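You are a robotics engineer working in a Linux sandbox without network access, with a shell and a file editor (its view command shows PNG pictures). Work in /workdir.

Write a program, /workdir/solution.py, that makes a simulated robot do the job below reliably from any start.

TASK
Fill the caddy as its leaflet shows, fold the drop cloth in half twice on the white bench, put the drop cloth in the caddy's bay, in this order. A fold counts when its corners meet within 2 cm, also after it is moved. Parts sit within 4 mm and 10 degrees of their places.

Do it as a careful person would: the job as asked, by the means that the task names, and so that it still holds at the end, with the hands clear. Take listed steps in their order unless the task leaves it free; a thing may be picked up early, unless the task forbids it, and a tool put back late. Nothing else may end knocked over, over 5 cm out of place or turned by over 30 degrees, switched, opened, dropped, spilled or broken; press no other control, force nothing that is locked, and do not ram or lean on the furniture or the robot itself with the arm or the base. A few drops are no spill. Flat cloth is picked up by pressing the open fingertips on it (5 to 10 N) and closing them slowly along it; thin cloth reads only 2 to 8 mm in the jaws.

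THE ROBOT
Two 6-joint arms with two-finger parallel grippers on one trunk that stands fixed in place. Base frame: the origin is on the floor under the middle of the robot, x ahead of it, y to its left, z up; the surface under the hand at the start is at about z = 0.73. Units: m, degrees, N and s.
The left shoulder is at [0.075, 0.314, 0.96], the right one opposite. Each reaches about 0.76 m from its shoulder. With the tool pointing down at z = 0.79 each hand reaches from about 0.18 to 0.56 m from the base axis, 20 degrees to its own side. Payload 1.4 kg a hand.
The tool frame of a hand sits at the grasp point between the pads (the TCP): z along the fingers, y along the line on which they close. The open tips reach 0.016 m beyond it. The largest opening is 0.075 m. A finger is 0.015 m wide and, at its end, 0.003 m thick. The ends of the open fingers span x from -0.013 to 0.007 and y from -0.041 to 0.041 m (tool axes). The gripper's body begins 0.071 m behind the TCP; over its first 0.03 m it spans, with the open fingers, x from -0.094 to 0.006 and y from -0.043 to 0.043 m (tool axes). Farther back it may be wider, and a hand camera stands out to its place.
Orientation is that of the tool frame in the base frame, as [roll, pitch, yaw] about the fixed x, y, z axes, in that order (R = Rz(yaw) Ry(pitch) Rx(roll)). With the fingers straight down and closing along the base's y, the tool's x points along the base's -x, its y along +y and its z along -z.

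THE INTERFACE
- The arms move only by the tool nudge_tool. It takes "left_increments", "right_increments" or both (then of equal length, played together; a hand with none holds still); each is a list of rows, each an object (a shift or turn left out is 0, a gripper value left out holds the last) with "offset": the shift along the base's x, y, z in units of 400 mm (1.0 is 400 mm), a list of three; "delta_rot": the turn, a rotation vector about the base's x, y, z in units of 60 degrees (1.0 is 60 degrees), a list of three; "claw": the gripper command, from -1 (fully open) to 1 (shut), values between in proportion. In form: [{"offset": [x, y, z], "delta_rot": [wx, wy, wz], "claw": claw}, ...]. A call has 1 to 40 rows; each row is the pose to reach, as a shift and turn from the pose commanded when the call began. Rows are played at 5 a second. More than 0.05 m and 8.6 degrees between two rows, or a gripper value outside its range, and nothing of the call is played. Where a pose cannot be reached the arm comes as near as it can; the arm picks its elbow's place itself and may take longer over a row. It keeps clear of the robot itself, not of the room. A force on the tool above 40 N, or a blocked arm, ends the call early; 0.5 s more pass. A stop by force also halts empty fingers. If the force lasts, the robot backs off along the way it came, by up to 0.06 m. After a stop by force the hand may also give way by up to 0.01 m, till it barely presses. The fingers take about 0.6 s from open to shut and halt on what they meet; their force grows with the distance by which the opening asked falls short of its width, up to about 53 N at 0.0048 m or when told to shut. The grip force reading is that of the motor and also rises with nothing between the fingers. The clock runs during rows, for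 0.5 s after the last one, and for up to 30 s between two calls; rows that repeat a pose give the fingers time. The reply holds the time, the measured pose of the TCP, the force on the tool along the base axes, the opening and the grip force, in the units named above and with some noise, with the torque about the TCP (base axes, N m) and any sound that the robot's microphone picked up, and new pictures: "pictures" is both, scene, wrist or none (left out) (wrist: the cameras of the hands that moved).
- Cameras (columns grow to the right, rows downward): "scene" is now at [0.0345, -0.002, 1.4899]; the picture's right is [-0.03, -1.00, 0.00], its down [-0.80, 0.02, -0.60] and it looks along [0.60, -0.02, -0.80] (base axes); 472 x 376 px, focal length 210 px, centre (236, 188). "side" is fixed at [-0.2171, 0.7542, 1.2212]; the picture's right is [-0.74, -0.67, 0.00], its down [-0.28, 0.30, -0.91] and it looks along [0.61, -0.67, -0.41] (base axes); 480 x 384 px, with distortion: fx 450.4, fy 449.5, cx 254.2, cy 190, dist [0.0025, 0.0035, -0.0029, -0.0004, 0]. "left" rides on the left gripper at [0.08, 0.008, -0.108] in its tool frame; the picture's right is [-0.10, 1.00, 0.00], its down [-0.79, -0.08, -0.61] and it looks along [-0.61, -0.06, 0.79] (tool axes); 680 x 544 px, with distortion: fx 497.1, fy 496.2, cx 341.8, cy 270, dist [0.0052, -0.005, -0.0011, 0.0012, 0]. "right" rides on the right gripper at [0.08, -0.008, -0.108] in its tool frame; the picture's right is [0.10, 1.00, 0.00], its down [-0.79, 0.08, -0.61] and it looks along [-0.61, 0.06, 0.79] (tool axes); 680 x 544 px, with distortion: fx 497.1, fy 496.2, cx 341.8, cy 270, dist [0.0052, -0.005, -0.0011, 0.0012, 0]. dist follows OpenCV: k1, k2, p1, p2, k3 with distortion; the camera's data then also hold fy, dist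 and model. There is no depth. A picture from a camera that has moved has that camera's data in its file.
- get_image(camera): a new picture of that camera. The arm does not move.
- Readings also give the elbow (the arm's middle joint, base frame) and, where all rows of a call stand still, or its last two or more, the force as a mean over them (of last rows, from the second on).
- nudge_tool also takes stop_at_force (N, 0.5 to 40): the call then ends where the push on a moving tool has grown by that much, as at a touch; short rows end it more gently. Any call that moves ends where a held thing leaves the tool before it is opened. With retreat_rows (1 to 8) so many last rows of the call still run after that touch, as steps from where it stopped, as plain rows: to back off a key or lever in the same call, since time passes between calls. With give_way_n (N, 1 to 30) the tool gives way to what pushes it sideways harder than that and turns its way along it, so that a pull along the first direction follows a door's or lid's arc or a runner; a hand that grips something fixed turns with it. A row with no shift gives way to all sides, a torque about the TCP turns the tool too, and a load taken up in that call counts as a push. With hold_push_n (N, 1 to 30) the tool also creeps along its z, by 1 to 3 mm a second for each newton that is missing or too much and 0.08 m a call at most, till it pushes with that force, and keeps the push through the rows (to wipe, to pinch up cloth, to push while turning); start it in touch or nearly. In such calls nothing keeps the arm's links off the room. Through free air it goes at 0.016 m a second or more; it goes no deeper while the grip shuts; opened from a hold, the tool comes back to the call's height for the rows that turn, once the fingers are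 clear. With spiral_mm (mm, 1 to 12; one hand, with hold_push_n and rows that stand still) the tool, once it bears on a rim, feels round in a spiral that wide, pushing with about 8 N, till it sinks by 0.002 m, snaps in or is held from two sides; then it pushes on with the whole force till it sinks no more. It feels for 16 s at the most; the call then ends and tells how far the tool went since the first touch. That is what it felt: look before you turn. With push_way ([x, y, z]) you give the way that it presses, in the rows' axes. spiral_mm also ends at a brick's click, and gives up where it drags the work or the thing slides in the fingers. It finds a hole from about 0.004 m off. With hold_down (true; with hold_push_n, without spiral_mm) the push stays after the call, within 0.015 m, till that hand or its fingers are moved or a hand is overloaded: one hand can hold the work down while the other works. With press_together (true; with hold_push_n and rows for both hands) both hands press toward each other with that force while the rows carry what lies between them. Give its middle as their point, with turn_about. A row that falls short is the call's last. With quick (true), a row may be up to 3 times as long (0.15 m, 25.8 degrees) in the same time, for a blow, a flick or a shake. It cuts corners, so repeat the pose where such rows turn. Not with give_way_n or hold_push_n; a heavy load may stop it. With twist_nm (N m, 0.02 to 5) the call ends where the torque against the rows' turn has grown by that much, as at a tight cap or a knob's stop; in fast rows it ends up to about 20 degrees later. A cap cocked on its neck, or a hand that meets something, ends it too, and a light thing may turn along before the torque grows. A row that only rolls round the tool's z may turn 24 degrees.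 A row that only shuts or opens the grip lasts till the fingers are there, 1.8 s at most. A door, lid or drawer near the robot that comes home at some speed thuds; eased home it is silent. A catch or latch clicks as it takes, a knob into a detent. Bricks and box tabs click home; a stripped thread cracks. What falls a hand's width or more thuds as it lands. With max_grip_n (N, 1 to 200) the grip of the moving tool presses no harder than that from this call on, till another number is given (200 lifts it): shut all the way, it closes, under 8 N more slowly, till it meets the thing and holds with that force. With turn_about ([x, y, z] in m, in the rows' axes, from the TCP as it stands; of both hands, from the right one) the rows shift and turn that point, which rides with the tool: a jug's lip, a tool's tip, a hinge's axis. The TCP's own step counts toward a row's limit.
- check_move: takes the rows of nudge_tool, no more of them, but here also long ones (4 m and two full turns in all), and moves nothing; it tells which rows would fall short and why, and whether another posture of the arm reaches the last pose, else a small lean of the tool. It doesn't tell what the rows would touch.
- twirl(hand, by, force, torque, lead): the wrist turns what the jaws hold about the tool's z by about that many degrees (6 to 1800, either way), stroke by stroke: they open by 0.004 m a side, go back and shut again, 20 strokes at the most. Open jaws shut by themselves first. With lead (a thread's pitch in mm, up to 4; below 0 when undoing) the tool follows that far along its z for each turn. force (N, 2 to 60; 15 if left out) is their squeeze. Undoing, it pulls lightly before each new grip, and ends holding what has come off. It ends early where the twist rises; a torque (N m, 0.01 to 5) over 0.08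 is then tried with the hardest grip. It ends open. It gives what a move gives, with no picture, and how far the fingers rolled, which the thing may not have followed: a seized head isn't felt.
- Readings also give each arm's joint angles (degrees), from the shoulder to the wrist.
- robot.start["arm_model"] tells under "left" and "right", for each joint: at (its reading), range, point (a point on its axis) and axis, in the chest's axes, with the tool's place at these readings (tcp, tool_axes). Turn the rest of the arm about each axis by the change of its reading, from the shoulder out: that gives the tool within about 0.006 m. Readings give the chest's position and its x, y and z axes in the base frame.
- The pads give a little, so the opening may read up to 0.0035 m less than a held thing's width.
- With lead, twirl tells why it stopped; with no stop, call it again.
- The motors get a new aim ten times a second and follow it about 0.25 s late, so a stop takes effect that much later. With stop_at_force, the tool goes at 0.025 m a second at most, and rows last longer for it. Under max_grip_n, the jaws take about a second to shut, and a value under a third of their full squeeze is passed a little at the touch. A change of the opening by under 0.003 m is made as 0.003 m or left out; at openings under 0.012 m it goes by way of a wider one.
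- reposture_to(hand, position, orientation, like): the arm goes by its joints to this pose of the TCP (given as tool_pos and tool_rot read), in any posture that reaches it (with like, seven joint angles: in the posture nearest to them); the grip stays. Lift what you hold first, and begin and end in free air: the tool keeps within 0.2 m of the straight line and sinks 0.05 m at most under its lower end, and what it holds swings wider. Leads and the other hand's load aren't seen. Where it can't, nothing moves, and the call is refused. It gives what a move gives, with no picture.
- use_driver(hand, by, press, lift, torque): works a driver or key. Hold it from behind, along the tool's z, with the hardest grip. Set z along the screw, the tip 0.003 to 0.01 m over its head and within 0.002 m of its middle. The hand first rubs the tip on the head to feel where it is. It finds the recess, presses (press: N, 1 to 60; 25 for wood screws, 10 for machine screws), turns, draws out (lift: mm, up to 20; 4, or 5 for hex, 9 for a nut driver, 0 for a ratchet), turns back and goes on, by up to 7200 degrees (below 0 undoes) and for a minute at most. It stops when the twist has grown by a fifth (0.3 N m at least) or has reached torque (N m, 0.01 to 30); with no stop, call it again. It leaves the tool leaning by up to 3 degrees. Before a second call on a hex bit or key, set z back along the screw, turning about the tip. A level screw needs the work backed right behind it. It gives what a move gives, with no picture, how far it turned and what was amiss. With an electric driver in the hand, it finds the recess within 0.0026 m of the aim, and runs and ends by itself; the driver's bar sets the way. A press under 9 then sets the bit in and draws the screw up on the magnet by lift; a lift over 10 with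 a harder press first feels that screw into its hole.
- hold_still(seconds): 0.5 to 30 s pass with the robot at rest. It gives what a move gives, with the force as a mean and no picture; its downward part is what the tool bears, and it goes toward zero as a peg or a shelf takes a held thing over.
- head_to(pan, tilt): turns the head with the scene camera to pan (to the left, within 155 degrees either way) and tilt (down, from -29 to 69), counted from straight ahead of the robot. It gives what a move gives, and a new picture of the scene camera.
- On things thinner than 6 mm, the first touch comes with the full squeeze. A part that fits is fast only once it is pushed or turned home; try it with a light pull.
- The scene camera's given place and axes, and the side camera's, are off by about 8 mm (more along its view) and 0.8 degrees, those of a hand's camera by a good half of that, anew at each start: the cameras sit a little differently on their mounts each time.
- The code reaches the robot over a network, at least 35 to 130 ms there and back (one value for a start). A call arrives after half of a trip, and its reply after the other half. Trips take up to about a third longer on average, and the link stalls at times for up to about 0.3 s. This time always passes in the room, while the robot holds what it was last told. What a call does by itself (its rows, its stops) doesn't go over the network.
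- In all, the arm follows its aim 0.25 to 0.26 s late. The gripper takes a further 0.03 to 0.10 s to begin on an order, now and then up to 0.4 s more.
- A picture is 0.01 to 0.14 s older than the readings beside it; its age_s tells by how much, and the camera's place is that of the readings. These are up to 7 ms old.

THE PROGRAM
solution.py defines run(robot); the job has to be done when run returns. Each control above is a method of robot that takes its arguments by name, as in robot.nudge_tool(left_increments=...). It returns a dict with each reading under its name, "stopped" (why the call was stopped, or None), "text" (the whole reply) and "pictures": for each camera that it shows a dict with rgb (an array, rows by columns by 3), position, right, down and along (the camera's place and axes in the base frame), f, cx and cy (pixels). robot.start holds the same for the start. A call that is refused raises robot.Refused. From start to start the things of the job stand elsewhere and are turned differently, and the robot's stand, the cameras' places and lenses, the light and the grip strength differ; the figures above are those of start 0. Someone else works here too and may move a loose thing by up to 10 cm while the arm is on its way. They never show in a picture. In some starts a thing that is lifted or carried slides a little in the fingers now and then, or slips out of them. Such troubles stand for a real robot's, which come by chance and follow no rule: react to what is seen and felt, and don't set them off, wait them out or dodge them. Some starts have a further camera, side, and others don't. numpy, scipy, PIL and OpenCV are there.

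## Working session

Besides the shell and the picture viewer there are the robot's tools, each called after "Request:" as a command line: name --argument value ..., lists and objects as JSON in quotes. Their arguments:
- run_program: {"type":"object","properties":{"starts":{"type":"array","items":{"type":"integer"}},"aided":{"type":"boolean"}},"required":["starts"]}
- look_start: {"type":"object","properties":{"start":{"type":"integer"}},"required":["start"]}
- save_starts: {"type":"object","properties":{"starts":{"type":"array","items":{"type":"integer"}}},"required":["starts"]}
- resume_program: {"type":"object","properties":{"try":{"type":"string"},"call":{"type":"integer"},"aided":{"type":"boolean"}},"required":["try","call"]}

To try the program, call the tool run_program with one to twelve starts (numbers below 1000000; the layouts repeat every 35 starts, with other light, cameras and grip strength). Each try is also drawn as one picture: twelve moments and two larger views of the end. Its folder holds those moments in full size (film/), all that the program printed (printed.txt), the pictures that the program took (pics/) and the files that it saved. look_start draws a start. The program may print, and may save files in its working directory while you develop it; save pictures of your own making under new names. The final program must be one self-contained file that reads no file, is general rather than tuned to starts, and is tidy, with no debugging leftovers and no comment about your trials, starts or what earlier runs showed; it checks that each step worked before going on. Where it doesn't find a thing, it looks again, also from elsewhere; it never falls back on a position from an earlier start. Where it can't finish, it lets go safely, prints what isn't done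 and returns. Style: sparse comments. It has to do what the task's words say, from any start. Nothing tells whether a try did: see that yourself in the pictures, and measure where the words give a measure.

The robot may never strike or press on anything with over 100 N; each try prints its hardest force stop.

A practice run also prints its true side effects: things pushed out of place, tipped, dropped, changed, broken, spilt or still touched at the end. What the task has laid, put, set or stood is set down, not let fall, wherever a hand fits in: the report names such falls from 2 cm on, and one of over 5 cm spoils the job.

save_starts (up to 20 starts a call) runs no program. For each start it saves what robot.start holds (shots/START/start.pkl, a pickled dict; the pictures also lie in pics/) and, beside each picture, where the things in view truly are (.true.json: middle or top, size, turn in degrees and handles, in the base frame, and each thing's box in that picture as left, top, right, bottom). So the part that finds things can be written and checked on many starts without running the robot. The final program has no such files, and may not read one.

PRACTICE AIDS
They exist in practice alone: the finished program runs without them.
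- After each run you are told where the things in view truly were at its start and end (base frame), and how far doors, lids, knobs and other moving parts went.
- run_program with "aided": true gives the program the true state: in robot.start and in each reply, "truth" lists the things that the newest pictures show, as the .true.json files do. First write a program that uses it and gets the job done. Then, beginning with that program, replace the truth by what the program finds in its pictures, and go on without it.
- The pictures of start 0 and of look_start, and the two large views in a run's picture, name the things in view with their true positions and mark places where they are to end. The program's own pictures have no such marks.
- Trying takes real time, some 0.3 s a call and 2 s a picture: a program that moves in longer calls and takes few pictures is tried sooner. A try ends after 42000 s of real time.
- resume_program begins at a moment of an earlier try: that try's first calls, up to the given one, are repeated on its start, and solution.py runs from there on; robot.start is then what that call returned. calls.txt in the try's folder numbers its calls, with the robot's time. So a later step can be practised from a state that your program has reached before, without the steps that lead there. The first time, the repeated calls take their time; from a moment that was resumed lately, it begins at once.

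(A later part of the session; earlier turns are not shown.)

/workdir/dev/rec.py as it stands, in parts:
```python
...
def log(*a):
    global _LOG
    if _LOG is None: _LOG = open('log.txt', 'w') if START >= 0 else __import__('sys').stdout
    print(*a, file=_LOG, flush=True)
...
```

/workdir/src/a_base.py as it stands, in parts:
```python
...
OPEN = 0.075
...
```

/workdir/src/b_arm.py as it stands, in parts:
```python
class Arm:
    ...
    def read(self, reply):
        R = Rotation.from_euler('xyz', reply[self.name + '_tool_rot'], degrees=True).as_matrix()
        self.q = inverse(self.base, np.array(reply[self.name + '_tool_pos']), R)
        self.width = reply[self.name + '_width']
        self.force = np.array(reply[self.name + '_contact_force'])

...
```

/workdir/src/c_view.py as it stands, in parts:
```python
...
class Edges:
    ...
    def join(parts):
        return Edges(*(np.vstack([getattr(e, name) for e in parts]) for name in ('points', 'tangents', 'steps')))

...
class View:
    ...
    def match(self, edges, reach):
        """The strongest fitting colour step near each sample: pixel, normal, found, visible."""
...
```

View /tmp/s.png

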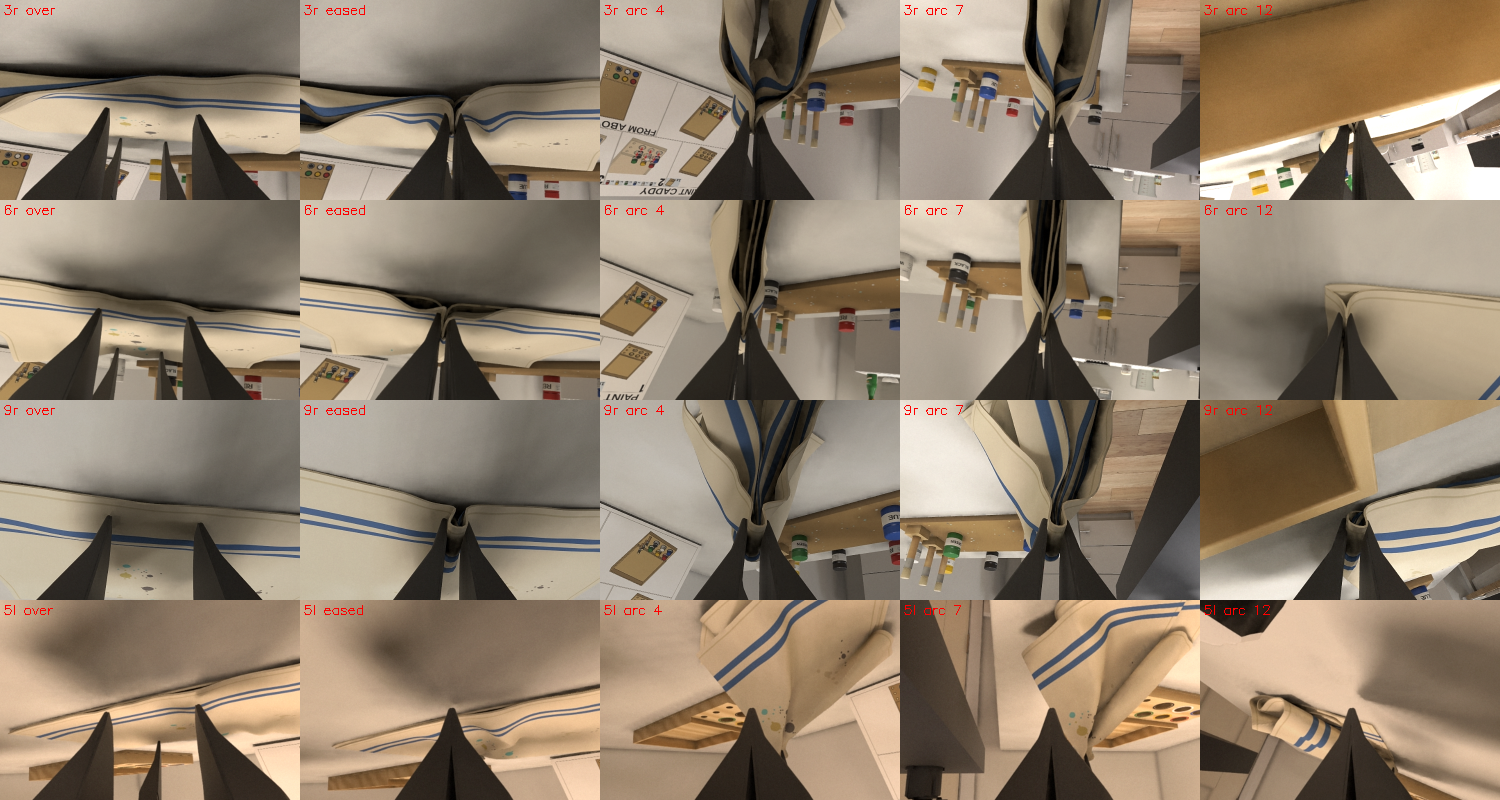

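```bash
cd /workdir
W=300 CROP=130,80,430,310 python dev/grid.py 011 side "arc 7:1,arc 9:1,FOLD1,arc 7:1:1,FOLD2" 1 3 9 16; for s in 13 16; do sed -n '/FOLD1 err/,/arc 4 right/p' runs/011_start$s/log.txt | grep -v CLOTH | cut -c1-120; done
```

```text
   FOLD1 errors 0.004 [array([-0.006,  0.001,  0.001]), array([-0.004,  0.001,  0.002])]
   GAPS 0.018 0.6s [[[-44, 18, -17], [-44, 18, -17]], [[-45, 19, -20], [-45, 19, -20]]]
26 pushed left p [0.3388 0.1778 0.7508] pitch 26.0 F [-4.5  2.7  9.9] w 0.0503 g 0.1 stop None
33 over right p [0.4318 0.05   0.7598] pitch 23.4 F [-12.7 -24.8  17.3] w 0.0503 g 0.1 stop None
33 over left p [0.3244 0.2032 0.7488] pitch 24.0 F [-0.7 24.1 29.6] w 0.0483 g 0.0 stop None
   goal [array([0.4476, 0.0627, 0.7489]), array([0.3305, 0.1836, 0.7469])] [0.05, 0.05]
34 pressed right p [0.4275 0.0523 0.7511] pitch 20.8 F [ -4.6 -15.6  21.3] w 0.0503 g 0.0 stop None
34 pressed left p [0.3235 0.2047 0.7483] pitch 23.8 F [ 2.7 18.9 24.3] w 0.0485 g 0.0 stop None
35 closed right p [0.4443 0.0639 0.7483] pitch 22.3 F [1.3 1.1 2.5] w 0.0000 g 14.7 stop stopped in row 6 (left hand): t
35 closed left p [0.3248 0.2033 0.7493] pitch 24.5 F [0.  1.2 3.6] w 0.0000 g 0.1 stop stopped in row 6 (left hand): the
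36 eased right p [0.4442 0.0636 0.7485] pitch 22.3 F [1.6 0.1 1.6] w 0.0000 g 15.1 stop None
36 eased left p [0.3248 0.2034 0.7493] pitch 24.5 F [-0.1  2.2  3.4] w 0.0000 g 0.1 stop None
   GAPS 0.006 1.7s [[[-41, 19, -17], [-58, 5, -17], [-71, 4, -4]], [[-38, 21, -22], [-60, 16, -33], [-54, -4, -31]]]
38 arc 4 right p [0.4391 0.0636 0.8804] pitch 24.0 F [ 2.4  2.6 -1.8] w 0.0000 g 15.1 stop None
   FOLD1 errors 0.002 [array([-0.009, -0.004,  0.001]), array([-0.001, -0.   ,  0.002])]
   GAPS 0.017 0.3s [[[52, 15, 21], [52, 15, 21]], [[52, 16, 21], [52, 16, 21]]]
26 pushed right p [ 0.3672 -0.0966  0.7452] pitch 23.0 F [ -0.4 -11.5   1.1] w 0.0491 g 0.0 stop None
31 over left p [0.4253 0.0499 0.7716] pitch 25.0 F [-5.6  6.9 15.3] w 0.0504 g 0.1 stop None
31 over right p [ 0.3512 -0.1215  0.7435] pitch 20.6 F [  9.8  -9.1 -15.2] w 0.0486 g 0.1 stop None
   goal [array([0.4655, 0.0335, 0.7489]), array([ 0.3621, -0.098 ,  0.7469])] [0.05, 0.05]
32 pressed left p [0.4252 0.0498 0.7715] pitch 25.0 F [-6.6  8.3 14.5] w 0.0504 g 0.0 stop None
32 pressed right p [ 0.351  -0.1218  0.7435] pitch 20.6 F [  9.5  -7.4 -14.9] w 0.0486 g 0.1 stop None
33 closed left p [0.4412 0.0418 0.7512] pitch 27.0 F [-17.8  16.8  28.1] w 0.0409 g 0.1 stop None
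33 closed right p [ 0.3621 -0.1295  0.7451] pitch 21.5 F [ 11.9 -14.6 -12.4] w 0.0400 g 0.1 stop None
34 eased left p [0.4717 0.0311 0.7482] pitch 30.6 F [-14.8  11.1  22.6] w 0.0000 g 33.3 stop None
34 eased right p [ 0.3836 -0.1029  0.7685] pitch 29.3 F [ 8.8 -8.8 -4.3] w 0.0000 g 42.2 stop None
   GAPS 0.008 3.5s [[[61, 8, 26], [62, 1, 13], [62, 2, 25]], [[56, 29, 19], [72, 28, 41], [39, 8, 39]]]
36 arc 4 left p [0.4783 0.0329 0.7519] pitch 33.1 F [ 1.  -0.3  1.3] w 0.0000 g 32.7 stop stopped in row 2 (left hand): 
36 arc 4 right p [ 0.3897 -0.103   0.771 ] pitch 30.2 F [ 0.1 -0.6  1.1] w 0.0000 g 41.8 stop stopped in row 2 (left han
```

View /tmp/s.png

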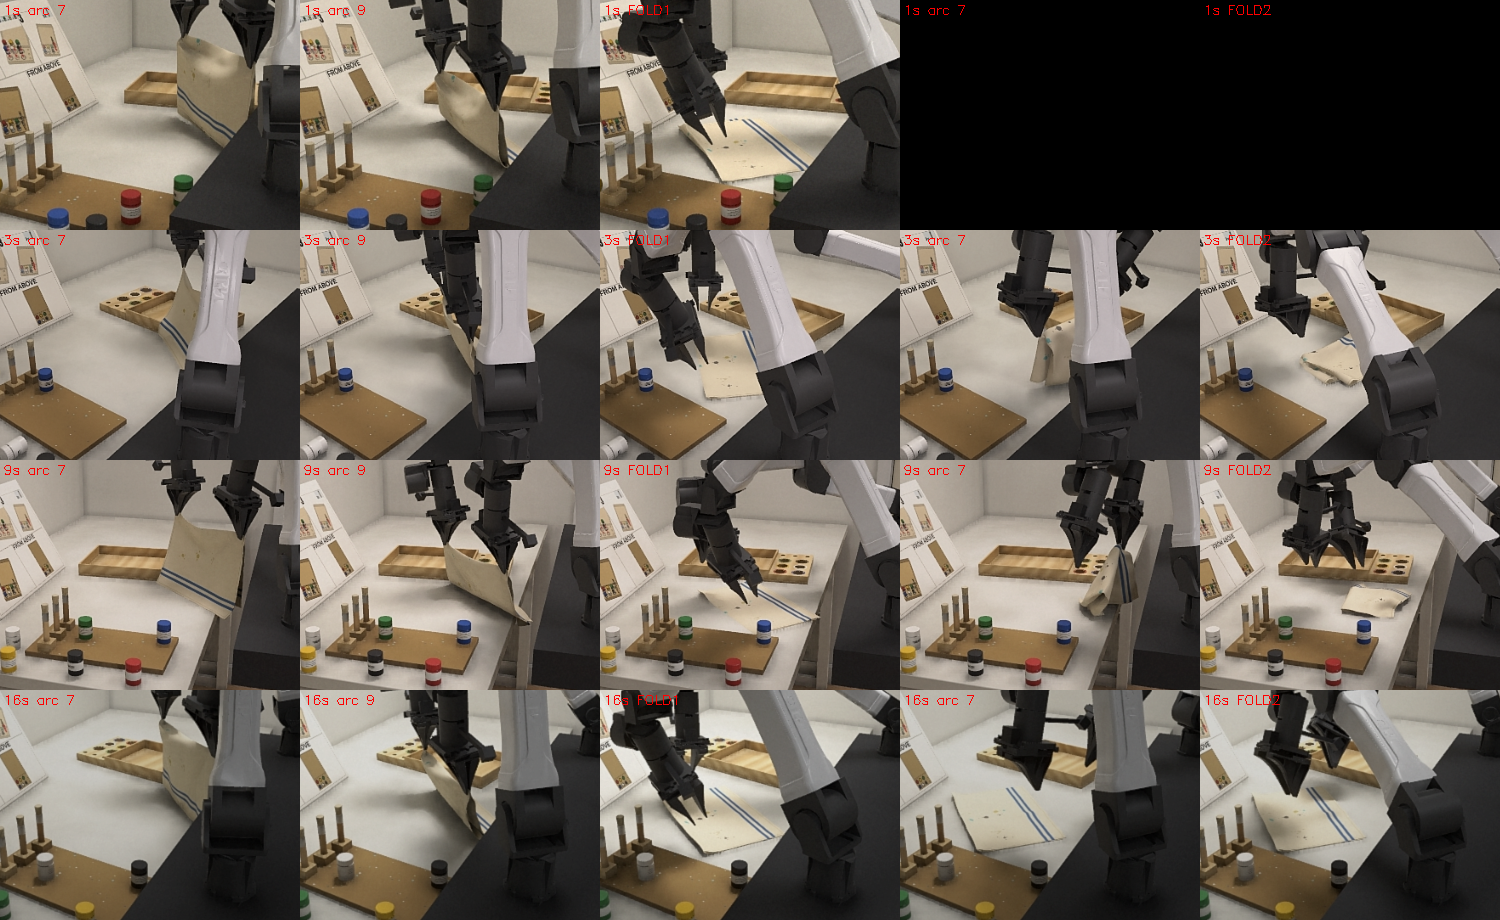

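```bash
cd /workdir; cat > /tmp/h.py <<'E'
import sys,re,numpy as np
for r in sys.argv[1:]:
    L=open(f'/workdir/runs/{r}/log.txt').read().split('\n'); print('==',r)
    tips=[]
    for l in L:
        m=re.match(r'\d+ arc (\d+) (\w+) p \[([^\]]*)\]',l)
        if m: tips.append(np.array(m[3].split(),float)); k=m[1]
        if 'CLOTH arc' in l:
            c=np.array(eval(l[l.index('[['):l.index(']]')+2]))
            if k in('7','9') and len(tips)==2:
                mid=np.mean(tips,0); e=(tips[0]-tips[1])*[1,1,0]; d=np.linalg.norm(e); e/=d; n=np.array([e[1],-e[0],0])
                print(k,'tcp z',[int(1000*t[2]-730) for t in tips],'dist %d'%(1000*d),' (fwd,side,z):',' '.join(str(tuple(int(v) for v in np.round(1000*np.array([(p-mid)@n,(p-mid)@e,p[2]-.73])))).replace(' ','') for p in c))
            tips=[]
        if 'errors' in l or 'spread' in l and 'FOLD2' in l: print(l.replace('array','')[:120])
E
python /tmp/h.py 010_start1 010_start3 010_start16 011_start1 011_start2 011_start3 011_start6 011_start9 | cut -c1-150
```

```text
== 010_start1
7 tcp z [205, 206] dist 260  (fwd,side,z): (-2,144,1) (-9,-154,11) (-6,-153,11) (6,142,1)
9 tcp z [137, 138] dist 260  (fwd,side,z): (-103,145,3) (-105,-152,4) (-98,-152,1) (-98,145,1)
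   FOLD1 errors [([-0.002,  0.002,  0.002]), ([-0.008,  0.002,  0.001])]
7 tcp z [171, 167] dist 156  (fwd,side,z): (-44,-121,56) (42,-120,53) (62,-81,19) (-42,-108,44)
9 tcp z [100, 105] dist 158  (fwd,side,z): (-69,-125,8) (-9,-116,2) (-2,-72,1) (-82,-118,1)
   FOLD2 spread 0.080
== 010_start3
7 tcp z [201, 208] dist 269  (fwd,side,z): (6,133,1) (47,-153,21) (49,-154,21) (9,132,1)
9 tcp z [136, 139] dist 265  (fwd,side,z): (-102,130,1) (-60,-155,2) (-55,-158,1) (-83,132,1)
   FOLD1 errors [([-0.004,  0.003,  0.002]), ([-0.003,  0.003,  0.001])]
7 tcp z [167, 162] dist 133  (fwd,side,z): (-63,-101,50) (49,-104,57) (46,-5,4) (-102,85,1)
9 tcp z [107, 105] dist 132  (fwd,side,z): (-18,-103,1) (53,-104,3) (131,-14,3) (-21,74,1)
   FOLD2 spread 0.215
== 010_start16
7 tcp z [208, 210] dist 264  (fwd,side,z): (-29,148,4) (-35,-148,9) (-24,-147,11) (-12,145,4)
9 tcp z [138, 138] dist 259  (fwd,side,z): (-119,148,2) (-124,-148,2) (-103,-150,1) (-100,147,1)
   FOLD1 errors [([-0.01 ,  0.001,  0.002]), ([-0.016, -0.   ,  0.001])]
7 tcp z [170, 170] dist 148  (fwd,side,z): (-34,-123,58) (11,-109,36) (87,-28,2) (0,-10,1)
9 tcp z [100, 103] dist 154  (fwd,side,z): (-68,-105,1) (-5,-105,1) (17,-25,1) (-81,-5,1)
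   FOLD2 spread 0.114
== 011_start1
7 tcp z [203, 206] dist 265  (fwd,side,z): (5,139,1) (-5,-157,11) (-10,-167,34) (8,125,1)
9 tcp z [133, 134] dist 261  (fwd,side,z): (-111,143,1) (-108,-154,1) (-68,-168,3) (-101,127,1)
   FOLD1 errors 0 [([-0.004,  0.016,  0.   ]), ([-0.026,  0.015, -0.002])]
== 011_start2
7 tcp z [203, 205] dist 263  (fwd,side,z): (-9,144,1) (-11,-153,11) (-10,-152,11) (10,142,3)
9 tcp z [134, 134] dist 262  (fwd,side,z): (-115,146,2) (-107,-151,4) (-100,-149,1) (-102,147,1)
   FOLD1 errors 0 [([-0.006,  0.001,  0.002]), ([-0.008,  0.001,  0.001])]
== 011_start3
7 tcp z [206, 205] dist 266  (fwd,side,z): (-20,137,21) (46,-147,37) (57,-156,6) (45,138,1)
9 tcp z [134, 136] dist 267  (fwd,side,z): (-93,134,-8) (-52,-148,1) (-40,-147,1) (-57,136,-5)
   FOLD1 errors 0.01 [([-0.037,  0.   ,  0.002]), ([-0.005,  0.002,  0.001])]
7 tcp z [155, 156] dist 166  (fwd,side,z): (-3,-141,41) (37,-96,16) (42,-114,8) (20,-93,8)
9 tcp z [86, 92] dist 168  (fwd,side,z): (-67,-141,4) (-45,-102,1) (-38,-112,1) (-62,-94,1)
   FOLD2 spread 0.043 [[8.0, -13.0], [2.0, 25.0], [-7.0, 1.0], [-3.0, -13.0]]
== 011_start6
7 tcp z [207, 207] dist 260  (fwd,side,z): (-3,146,3) (-7,-152,12) (-5,-150,13) (8,143,5)
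9 tcp z [133, 135] dist 263  (fwd,side,z): (-99,136,-30) (-102,-152,3) (-88,-151,1) (-89,136,-28)
   FOLD1 errors 0.012 [([-0.005,  0.004,  0.002]), ([-0.017,  0.004,  0.001])]
7 tcp z [156, 151] dist 164  (fwd,side,z): (-1,-82,5) (10,-103,23) (11,-73,2) (8,-70,1)
9 tcp z [96, 90] dist 164  (fwd,side,z): (-99,-81,1) (-50,-98,1) (-71,-75,1) (-73,-70,1)
   FOLD2 spread 0.042 [[-8.0, -1.0], [23.0, -16.0], [-3.0, 6.0], [-11.0, 10.0]]
== 011_start9
7 tcp z [203, 203] dist 266  (fwd,side,z): (1,145,18) (37,-145,29) (59,-151,1) (49,145,-2)
9 tcp z [135, 135] dist 266  (fwd,side,z): (-81,143,-14) (-68,-145,1) (-39,-148,1) (-44,135,-22)
   FOLD1 errors 0.015 [([-0.033,  0.   ,  0.003]), ([-0.037,  0.   ,  0.005])]
7 tcp z [159, 159] dist 180  (fwd,side,z): (-39,-112,22) (61,-71,42) (18,-83,10) (0,-84,7)
9 tcp z [103, 101] dist 174  (fwd,side,z): (-92,-113,3) (0,-69,4) (-86,-105,7) (-102,-71,1)
   FOLD2 spread 0.094 [[-16.0, -32.0], [45.0, 39.0], [-7.0, -18.0], [-22.0, 11.0]]
```

```bash
cd /workdir
cp /tmp/h.py dev/hang.py
W=300 CROP=0,0,680,544 python dev/grid.py 011 right "packet,eased:0:2,arc 4:0:2,arc 12:0:2,end" 3 6; cp /tmp/s.png /tmp/a.png;  W=300 CROP=200,120,420,296 python dev/grid.py 011 scene "packet,arc 4:0:2,arc 7:0:2,arc 9:0:2,end" 3 6; python -c "
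import cv2,numpy as np
cv2.imwrite('/tmp/s.png',np.vstack([cv2.imread('/tmp/a.png'),cv2.imread('/tmp/s.png')]))"; sed -n '/CLOTH packet/,$p' runs/011_start6/log.txt | grep "CLOTH\|arc [47] " | cut -c1-150
```

```text
   CLOTH packet 46 t 87 [[0.304, -0.072, 0.732], [0.329, -0.096, 0.731], [0.311, -0.067, 0.731], [0.305, -0.061, 0.731]] 0.762 0.27
   CLOTH pinched 54 t 99 [[0.308, -0.072, 0.733], [0.332, -0.095, 0.731], [0.315, -0.066, 0.731], [0.309, -0.06, 0.731]] 0.771 0.24
55 arc 4 right p [0.4553 0.0201 0.9484] pitch 7.5 F [ 3.2  2.3 -1. ] w 0.0080 g 52.1 stop None
   CLOTH arc 56 t 105 [[0.425, 0.032, 0.754], [0.505, 0.008, 0.742], [0.48, 0.021, 0.746], [0.433, 0.04, 0.756]] 0.969 0.1
57 arc 7 right p [ 0.5144 -0.3796  1.0014] pitch 14.5 F [-9.1  1.7 -4.7] w 0.0074 g 48.5 stop None
   CLOTH arc 58 t 113 [[0.576, -0.331, 0.822], [0.495, -0.405, 0.789], [0.515, -0.387, 0.794], [0.58, -0.359, 0.823]] 1.029 0.09
   CLOTH arc 60 t 116 [[0.568, -0.344, 0.755], [0.489, -0.43, 0.737], [0.51, -0.418, 0.741], [0.569, -0.373, 0.755]] 0.916 0.15
   CLOTH arc 62 t 119 [[0.56, -0.416, 0.739], [0.482, -0.452, 0.737], [0.493, -0.409, 0.737], [0.563, -0.422, 0.737]] 0.794 0.23
   CLOTH BAY 66 t 122 [[0.559, -0.413, 0.738], [0.482, -0.452, 0.737], [0.493, -0.408, 0.737], [0.563, -0.42, 0.737]] 0.771 0.26
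   CLOTH end 68 t 125 [[0.559, -0.413, 0.738], [0.482, -0.452, 0.737], [0.493, -0.408, 0.737], [0.563, -0.42, 0.737]] 0.771 0.26
```

View /tmp/s.png

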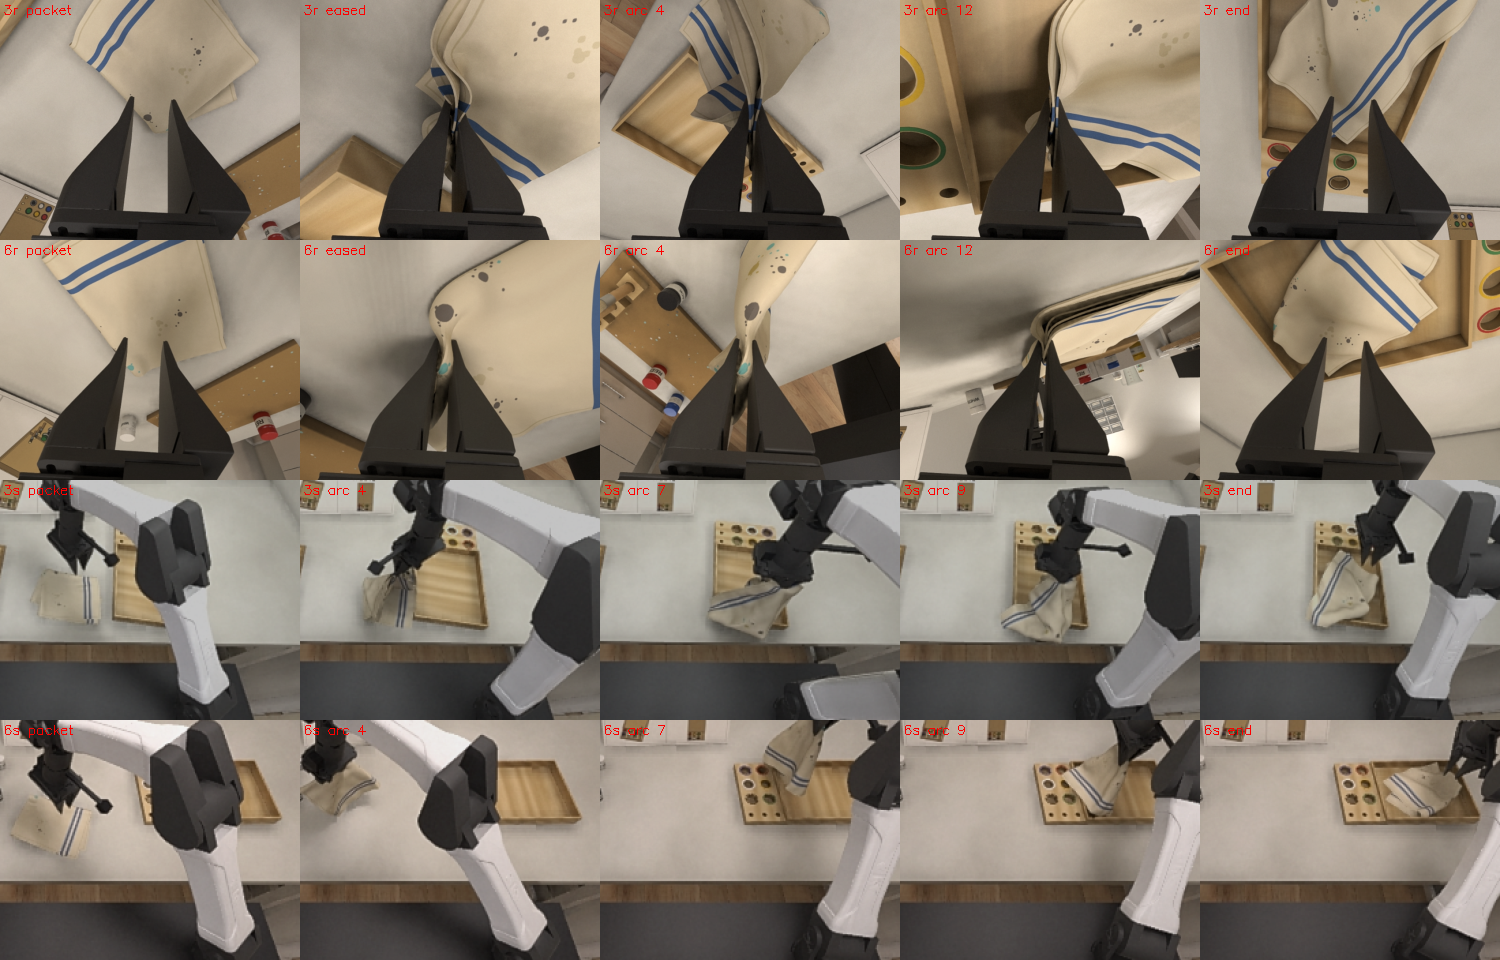

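```bash
cd /workdir && ls -la . src dev states && wc -l src/*.py dev/*.py
```

```text
.:
total 124
drwxr-xr-x 12 agent agent  4096 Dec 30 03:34 .
drwxr-xr-x 22 root  root   4096 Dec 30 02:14 ..
drwxr-xr-x  2 agent agent  4096 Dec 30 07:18 __pycache__
drwxr-xr-x  2 agent agent  4096 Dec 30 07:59 dev
drwxr-xr-x  2 agent agent  4096 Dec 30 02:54 exp
-rwxr-xr-x  1 agent agent   211 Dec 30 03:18 mk.sh
drwxr-xr-x  2 agent agent  4096 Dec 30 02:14 pics
drwxr-xr-x 51 agent agent  4096 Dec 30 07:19 runs
drwxr-xr-x 22 agent agent  4096 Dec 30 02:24 shots
-rw-r--r--  1 agent agent 60429 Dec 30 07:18 solution.py
drwxr-xr-x  2 agent agent  4096 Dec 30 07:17 src
drwxr-xr-x  3 agent agent  4096 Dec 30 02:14 start0
drwxr-xr-x  2 agent agent  4096 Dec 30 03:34 states
-rw-r--r--  1 agent agent   772 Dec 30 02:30 tile.py
drwxr-xr-x  2 agent agent  4096 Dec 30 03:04 v

dev:
total 554340
drwxr-xr-x  2 agent agent      4096 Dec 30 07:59 .
drwxr-xr-x 12 agent agent      4096 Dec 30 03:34 ..
-rw-r--r--  1 agent agent 187573138 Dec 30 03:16 cal0.pkl
-rw-r--r--  1 agent agent 202001650 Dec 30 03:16 cal1.pkl
-rw-r--r--  1 agent agent 177954130 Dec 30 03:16 cal7.pkl
-rw-r--r--  1 agent agent       526 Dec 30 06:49 dry.py
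-rw-r--r--  1 agent agent      1194 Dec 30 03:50 fake.py
-rw-r--r--  1 agent agent      1462 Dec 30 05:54 grid.py
-rw-r--r--  1 agent agent       875 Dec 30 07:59 hang.py
-rw-r--r--  1 agent agent      2634 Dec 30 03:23 lib.py
-rw-r--r--  1 agent agent       726 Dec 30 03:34 mkstates.py
-rw-r--r--  1 agent agent      3184 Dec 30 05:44 rec.py
-rw-r--r--  1 agent agent      1168 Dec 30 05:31 sheet.py
-rw-r--r--  1 agent agent       423 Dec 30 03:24 show_sv.py
-rw-r--r--  1 agent agent      1496 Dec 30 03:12 t_cal.py
-rw-r--r--  1 agent agent       988 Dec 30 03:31 t_sv.py
-rw-r--r--  1 agent agent       204 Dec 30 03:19 x1.py
-rw-r--r--  1 agent agent      4436 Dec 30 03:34 x2.py
-rw-r--r--  1 agent agent      6157 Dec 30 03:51 x3.py
-rw-r--r--  1 agent agent      8146 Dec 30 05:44 x4.py
-rw-r--r--  1 agent agent      1434 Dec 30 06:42 x5.py
-rw-r--r--  1 agent agent      9939 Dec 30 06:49 x6.py
-rw-r--r--  1 agent agent     11423 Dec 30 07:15 x7.py

src:
total 68
drwxr-xr-x  2 agent agent 4096 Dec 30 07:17 .
drwxr-xr-x 12 agent agent 4096 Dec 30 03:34 ..
-rw-r--r--  1 agent agent 3477 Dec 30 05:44 a_base.py
-rw-r--r--  1 agent agent 9238 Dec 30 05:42 b_arm.py
-rw-r--r--  1 agent agent 8757 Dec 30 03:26 c_view.py
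-rw-r--r--  1 agent agent 8764 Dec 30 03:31 d_marks.py
-rw-r--r--  1 agent agent 6069 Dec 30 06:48 e_world.py
-rw-r--r--  1 agent agent 7023 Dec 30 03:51 f_hands.py
-rw-r--r--  1 agent agent 2494 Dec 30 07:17 p_cloth.py

states:
total 56
drwxr-xr-x  2 agent agent 4096 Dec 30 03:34 .
drwxr-xr-x 12 agent agent 4096 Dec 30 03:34 ..
-rw-r--r--  1 agent agent 3478 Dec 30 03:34 s0.pkl
-rw-r--r--  1 agent agent 3360 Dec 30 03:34 s1.pkl
-rw-r--r--  1 agent agent 3478 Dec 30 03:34 s12.pkl
-rw-r--r--  1 agent agent 3478 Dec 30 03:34 s13.pkl
-rw-r--r--  1 agent agent 3478 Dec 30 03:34 s16.pkl
-rw-r--r--  1 agent agent 3478 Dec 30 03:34 s2.pkl
-rw-r--r--  1 agent agent 3478 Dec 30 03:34 s3.pkl
-rw-r--r--  1 agent agent 3478 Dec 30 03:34 s4.pkl
-rw-r--r--  1 agent agent 3478 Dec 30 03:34 s5.pkl
-rw-r--r--  1 agent agent 3478 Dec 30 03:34 s6.pkl
-rw-r--r--  1 agent agent 3478 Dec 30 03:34 s7.pkl
-rw-r--r--  1 agent agent 3478 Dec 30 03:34 s9.pkl
   102 src/a_base.py
   193 src/b_arm.py
   183 src/c_view.py
   185 src/d_marks.py
   134 src/e_world.py
   115 src/f_hands.py
    53 src/p_cloth.py
     6 dev/dry.py
    18 dev/fake.py
    21 dev/grid.py
    14 dev/hang.py
    51 dev/lib.py
    10 dev/mkstates.py
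    57 dev/rec.py
    20 dev/sheet.py
     9 dev/show_sv.py
    25 dev/t_cal.py
    15 dev/t_sv.py
     6 dev/x1.py
    56 dev/x2.py
    78 dev/x3.py
   100 dev/x4.py
    21 dev/x5.py
   122 dev/x6.py
   134 dev/x7.py
  1728 total
```

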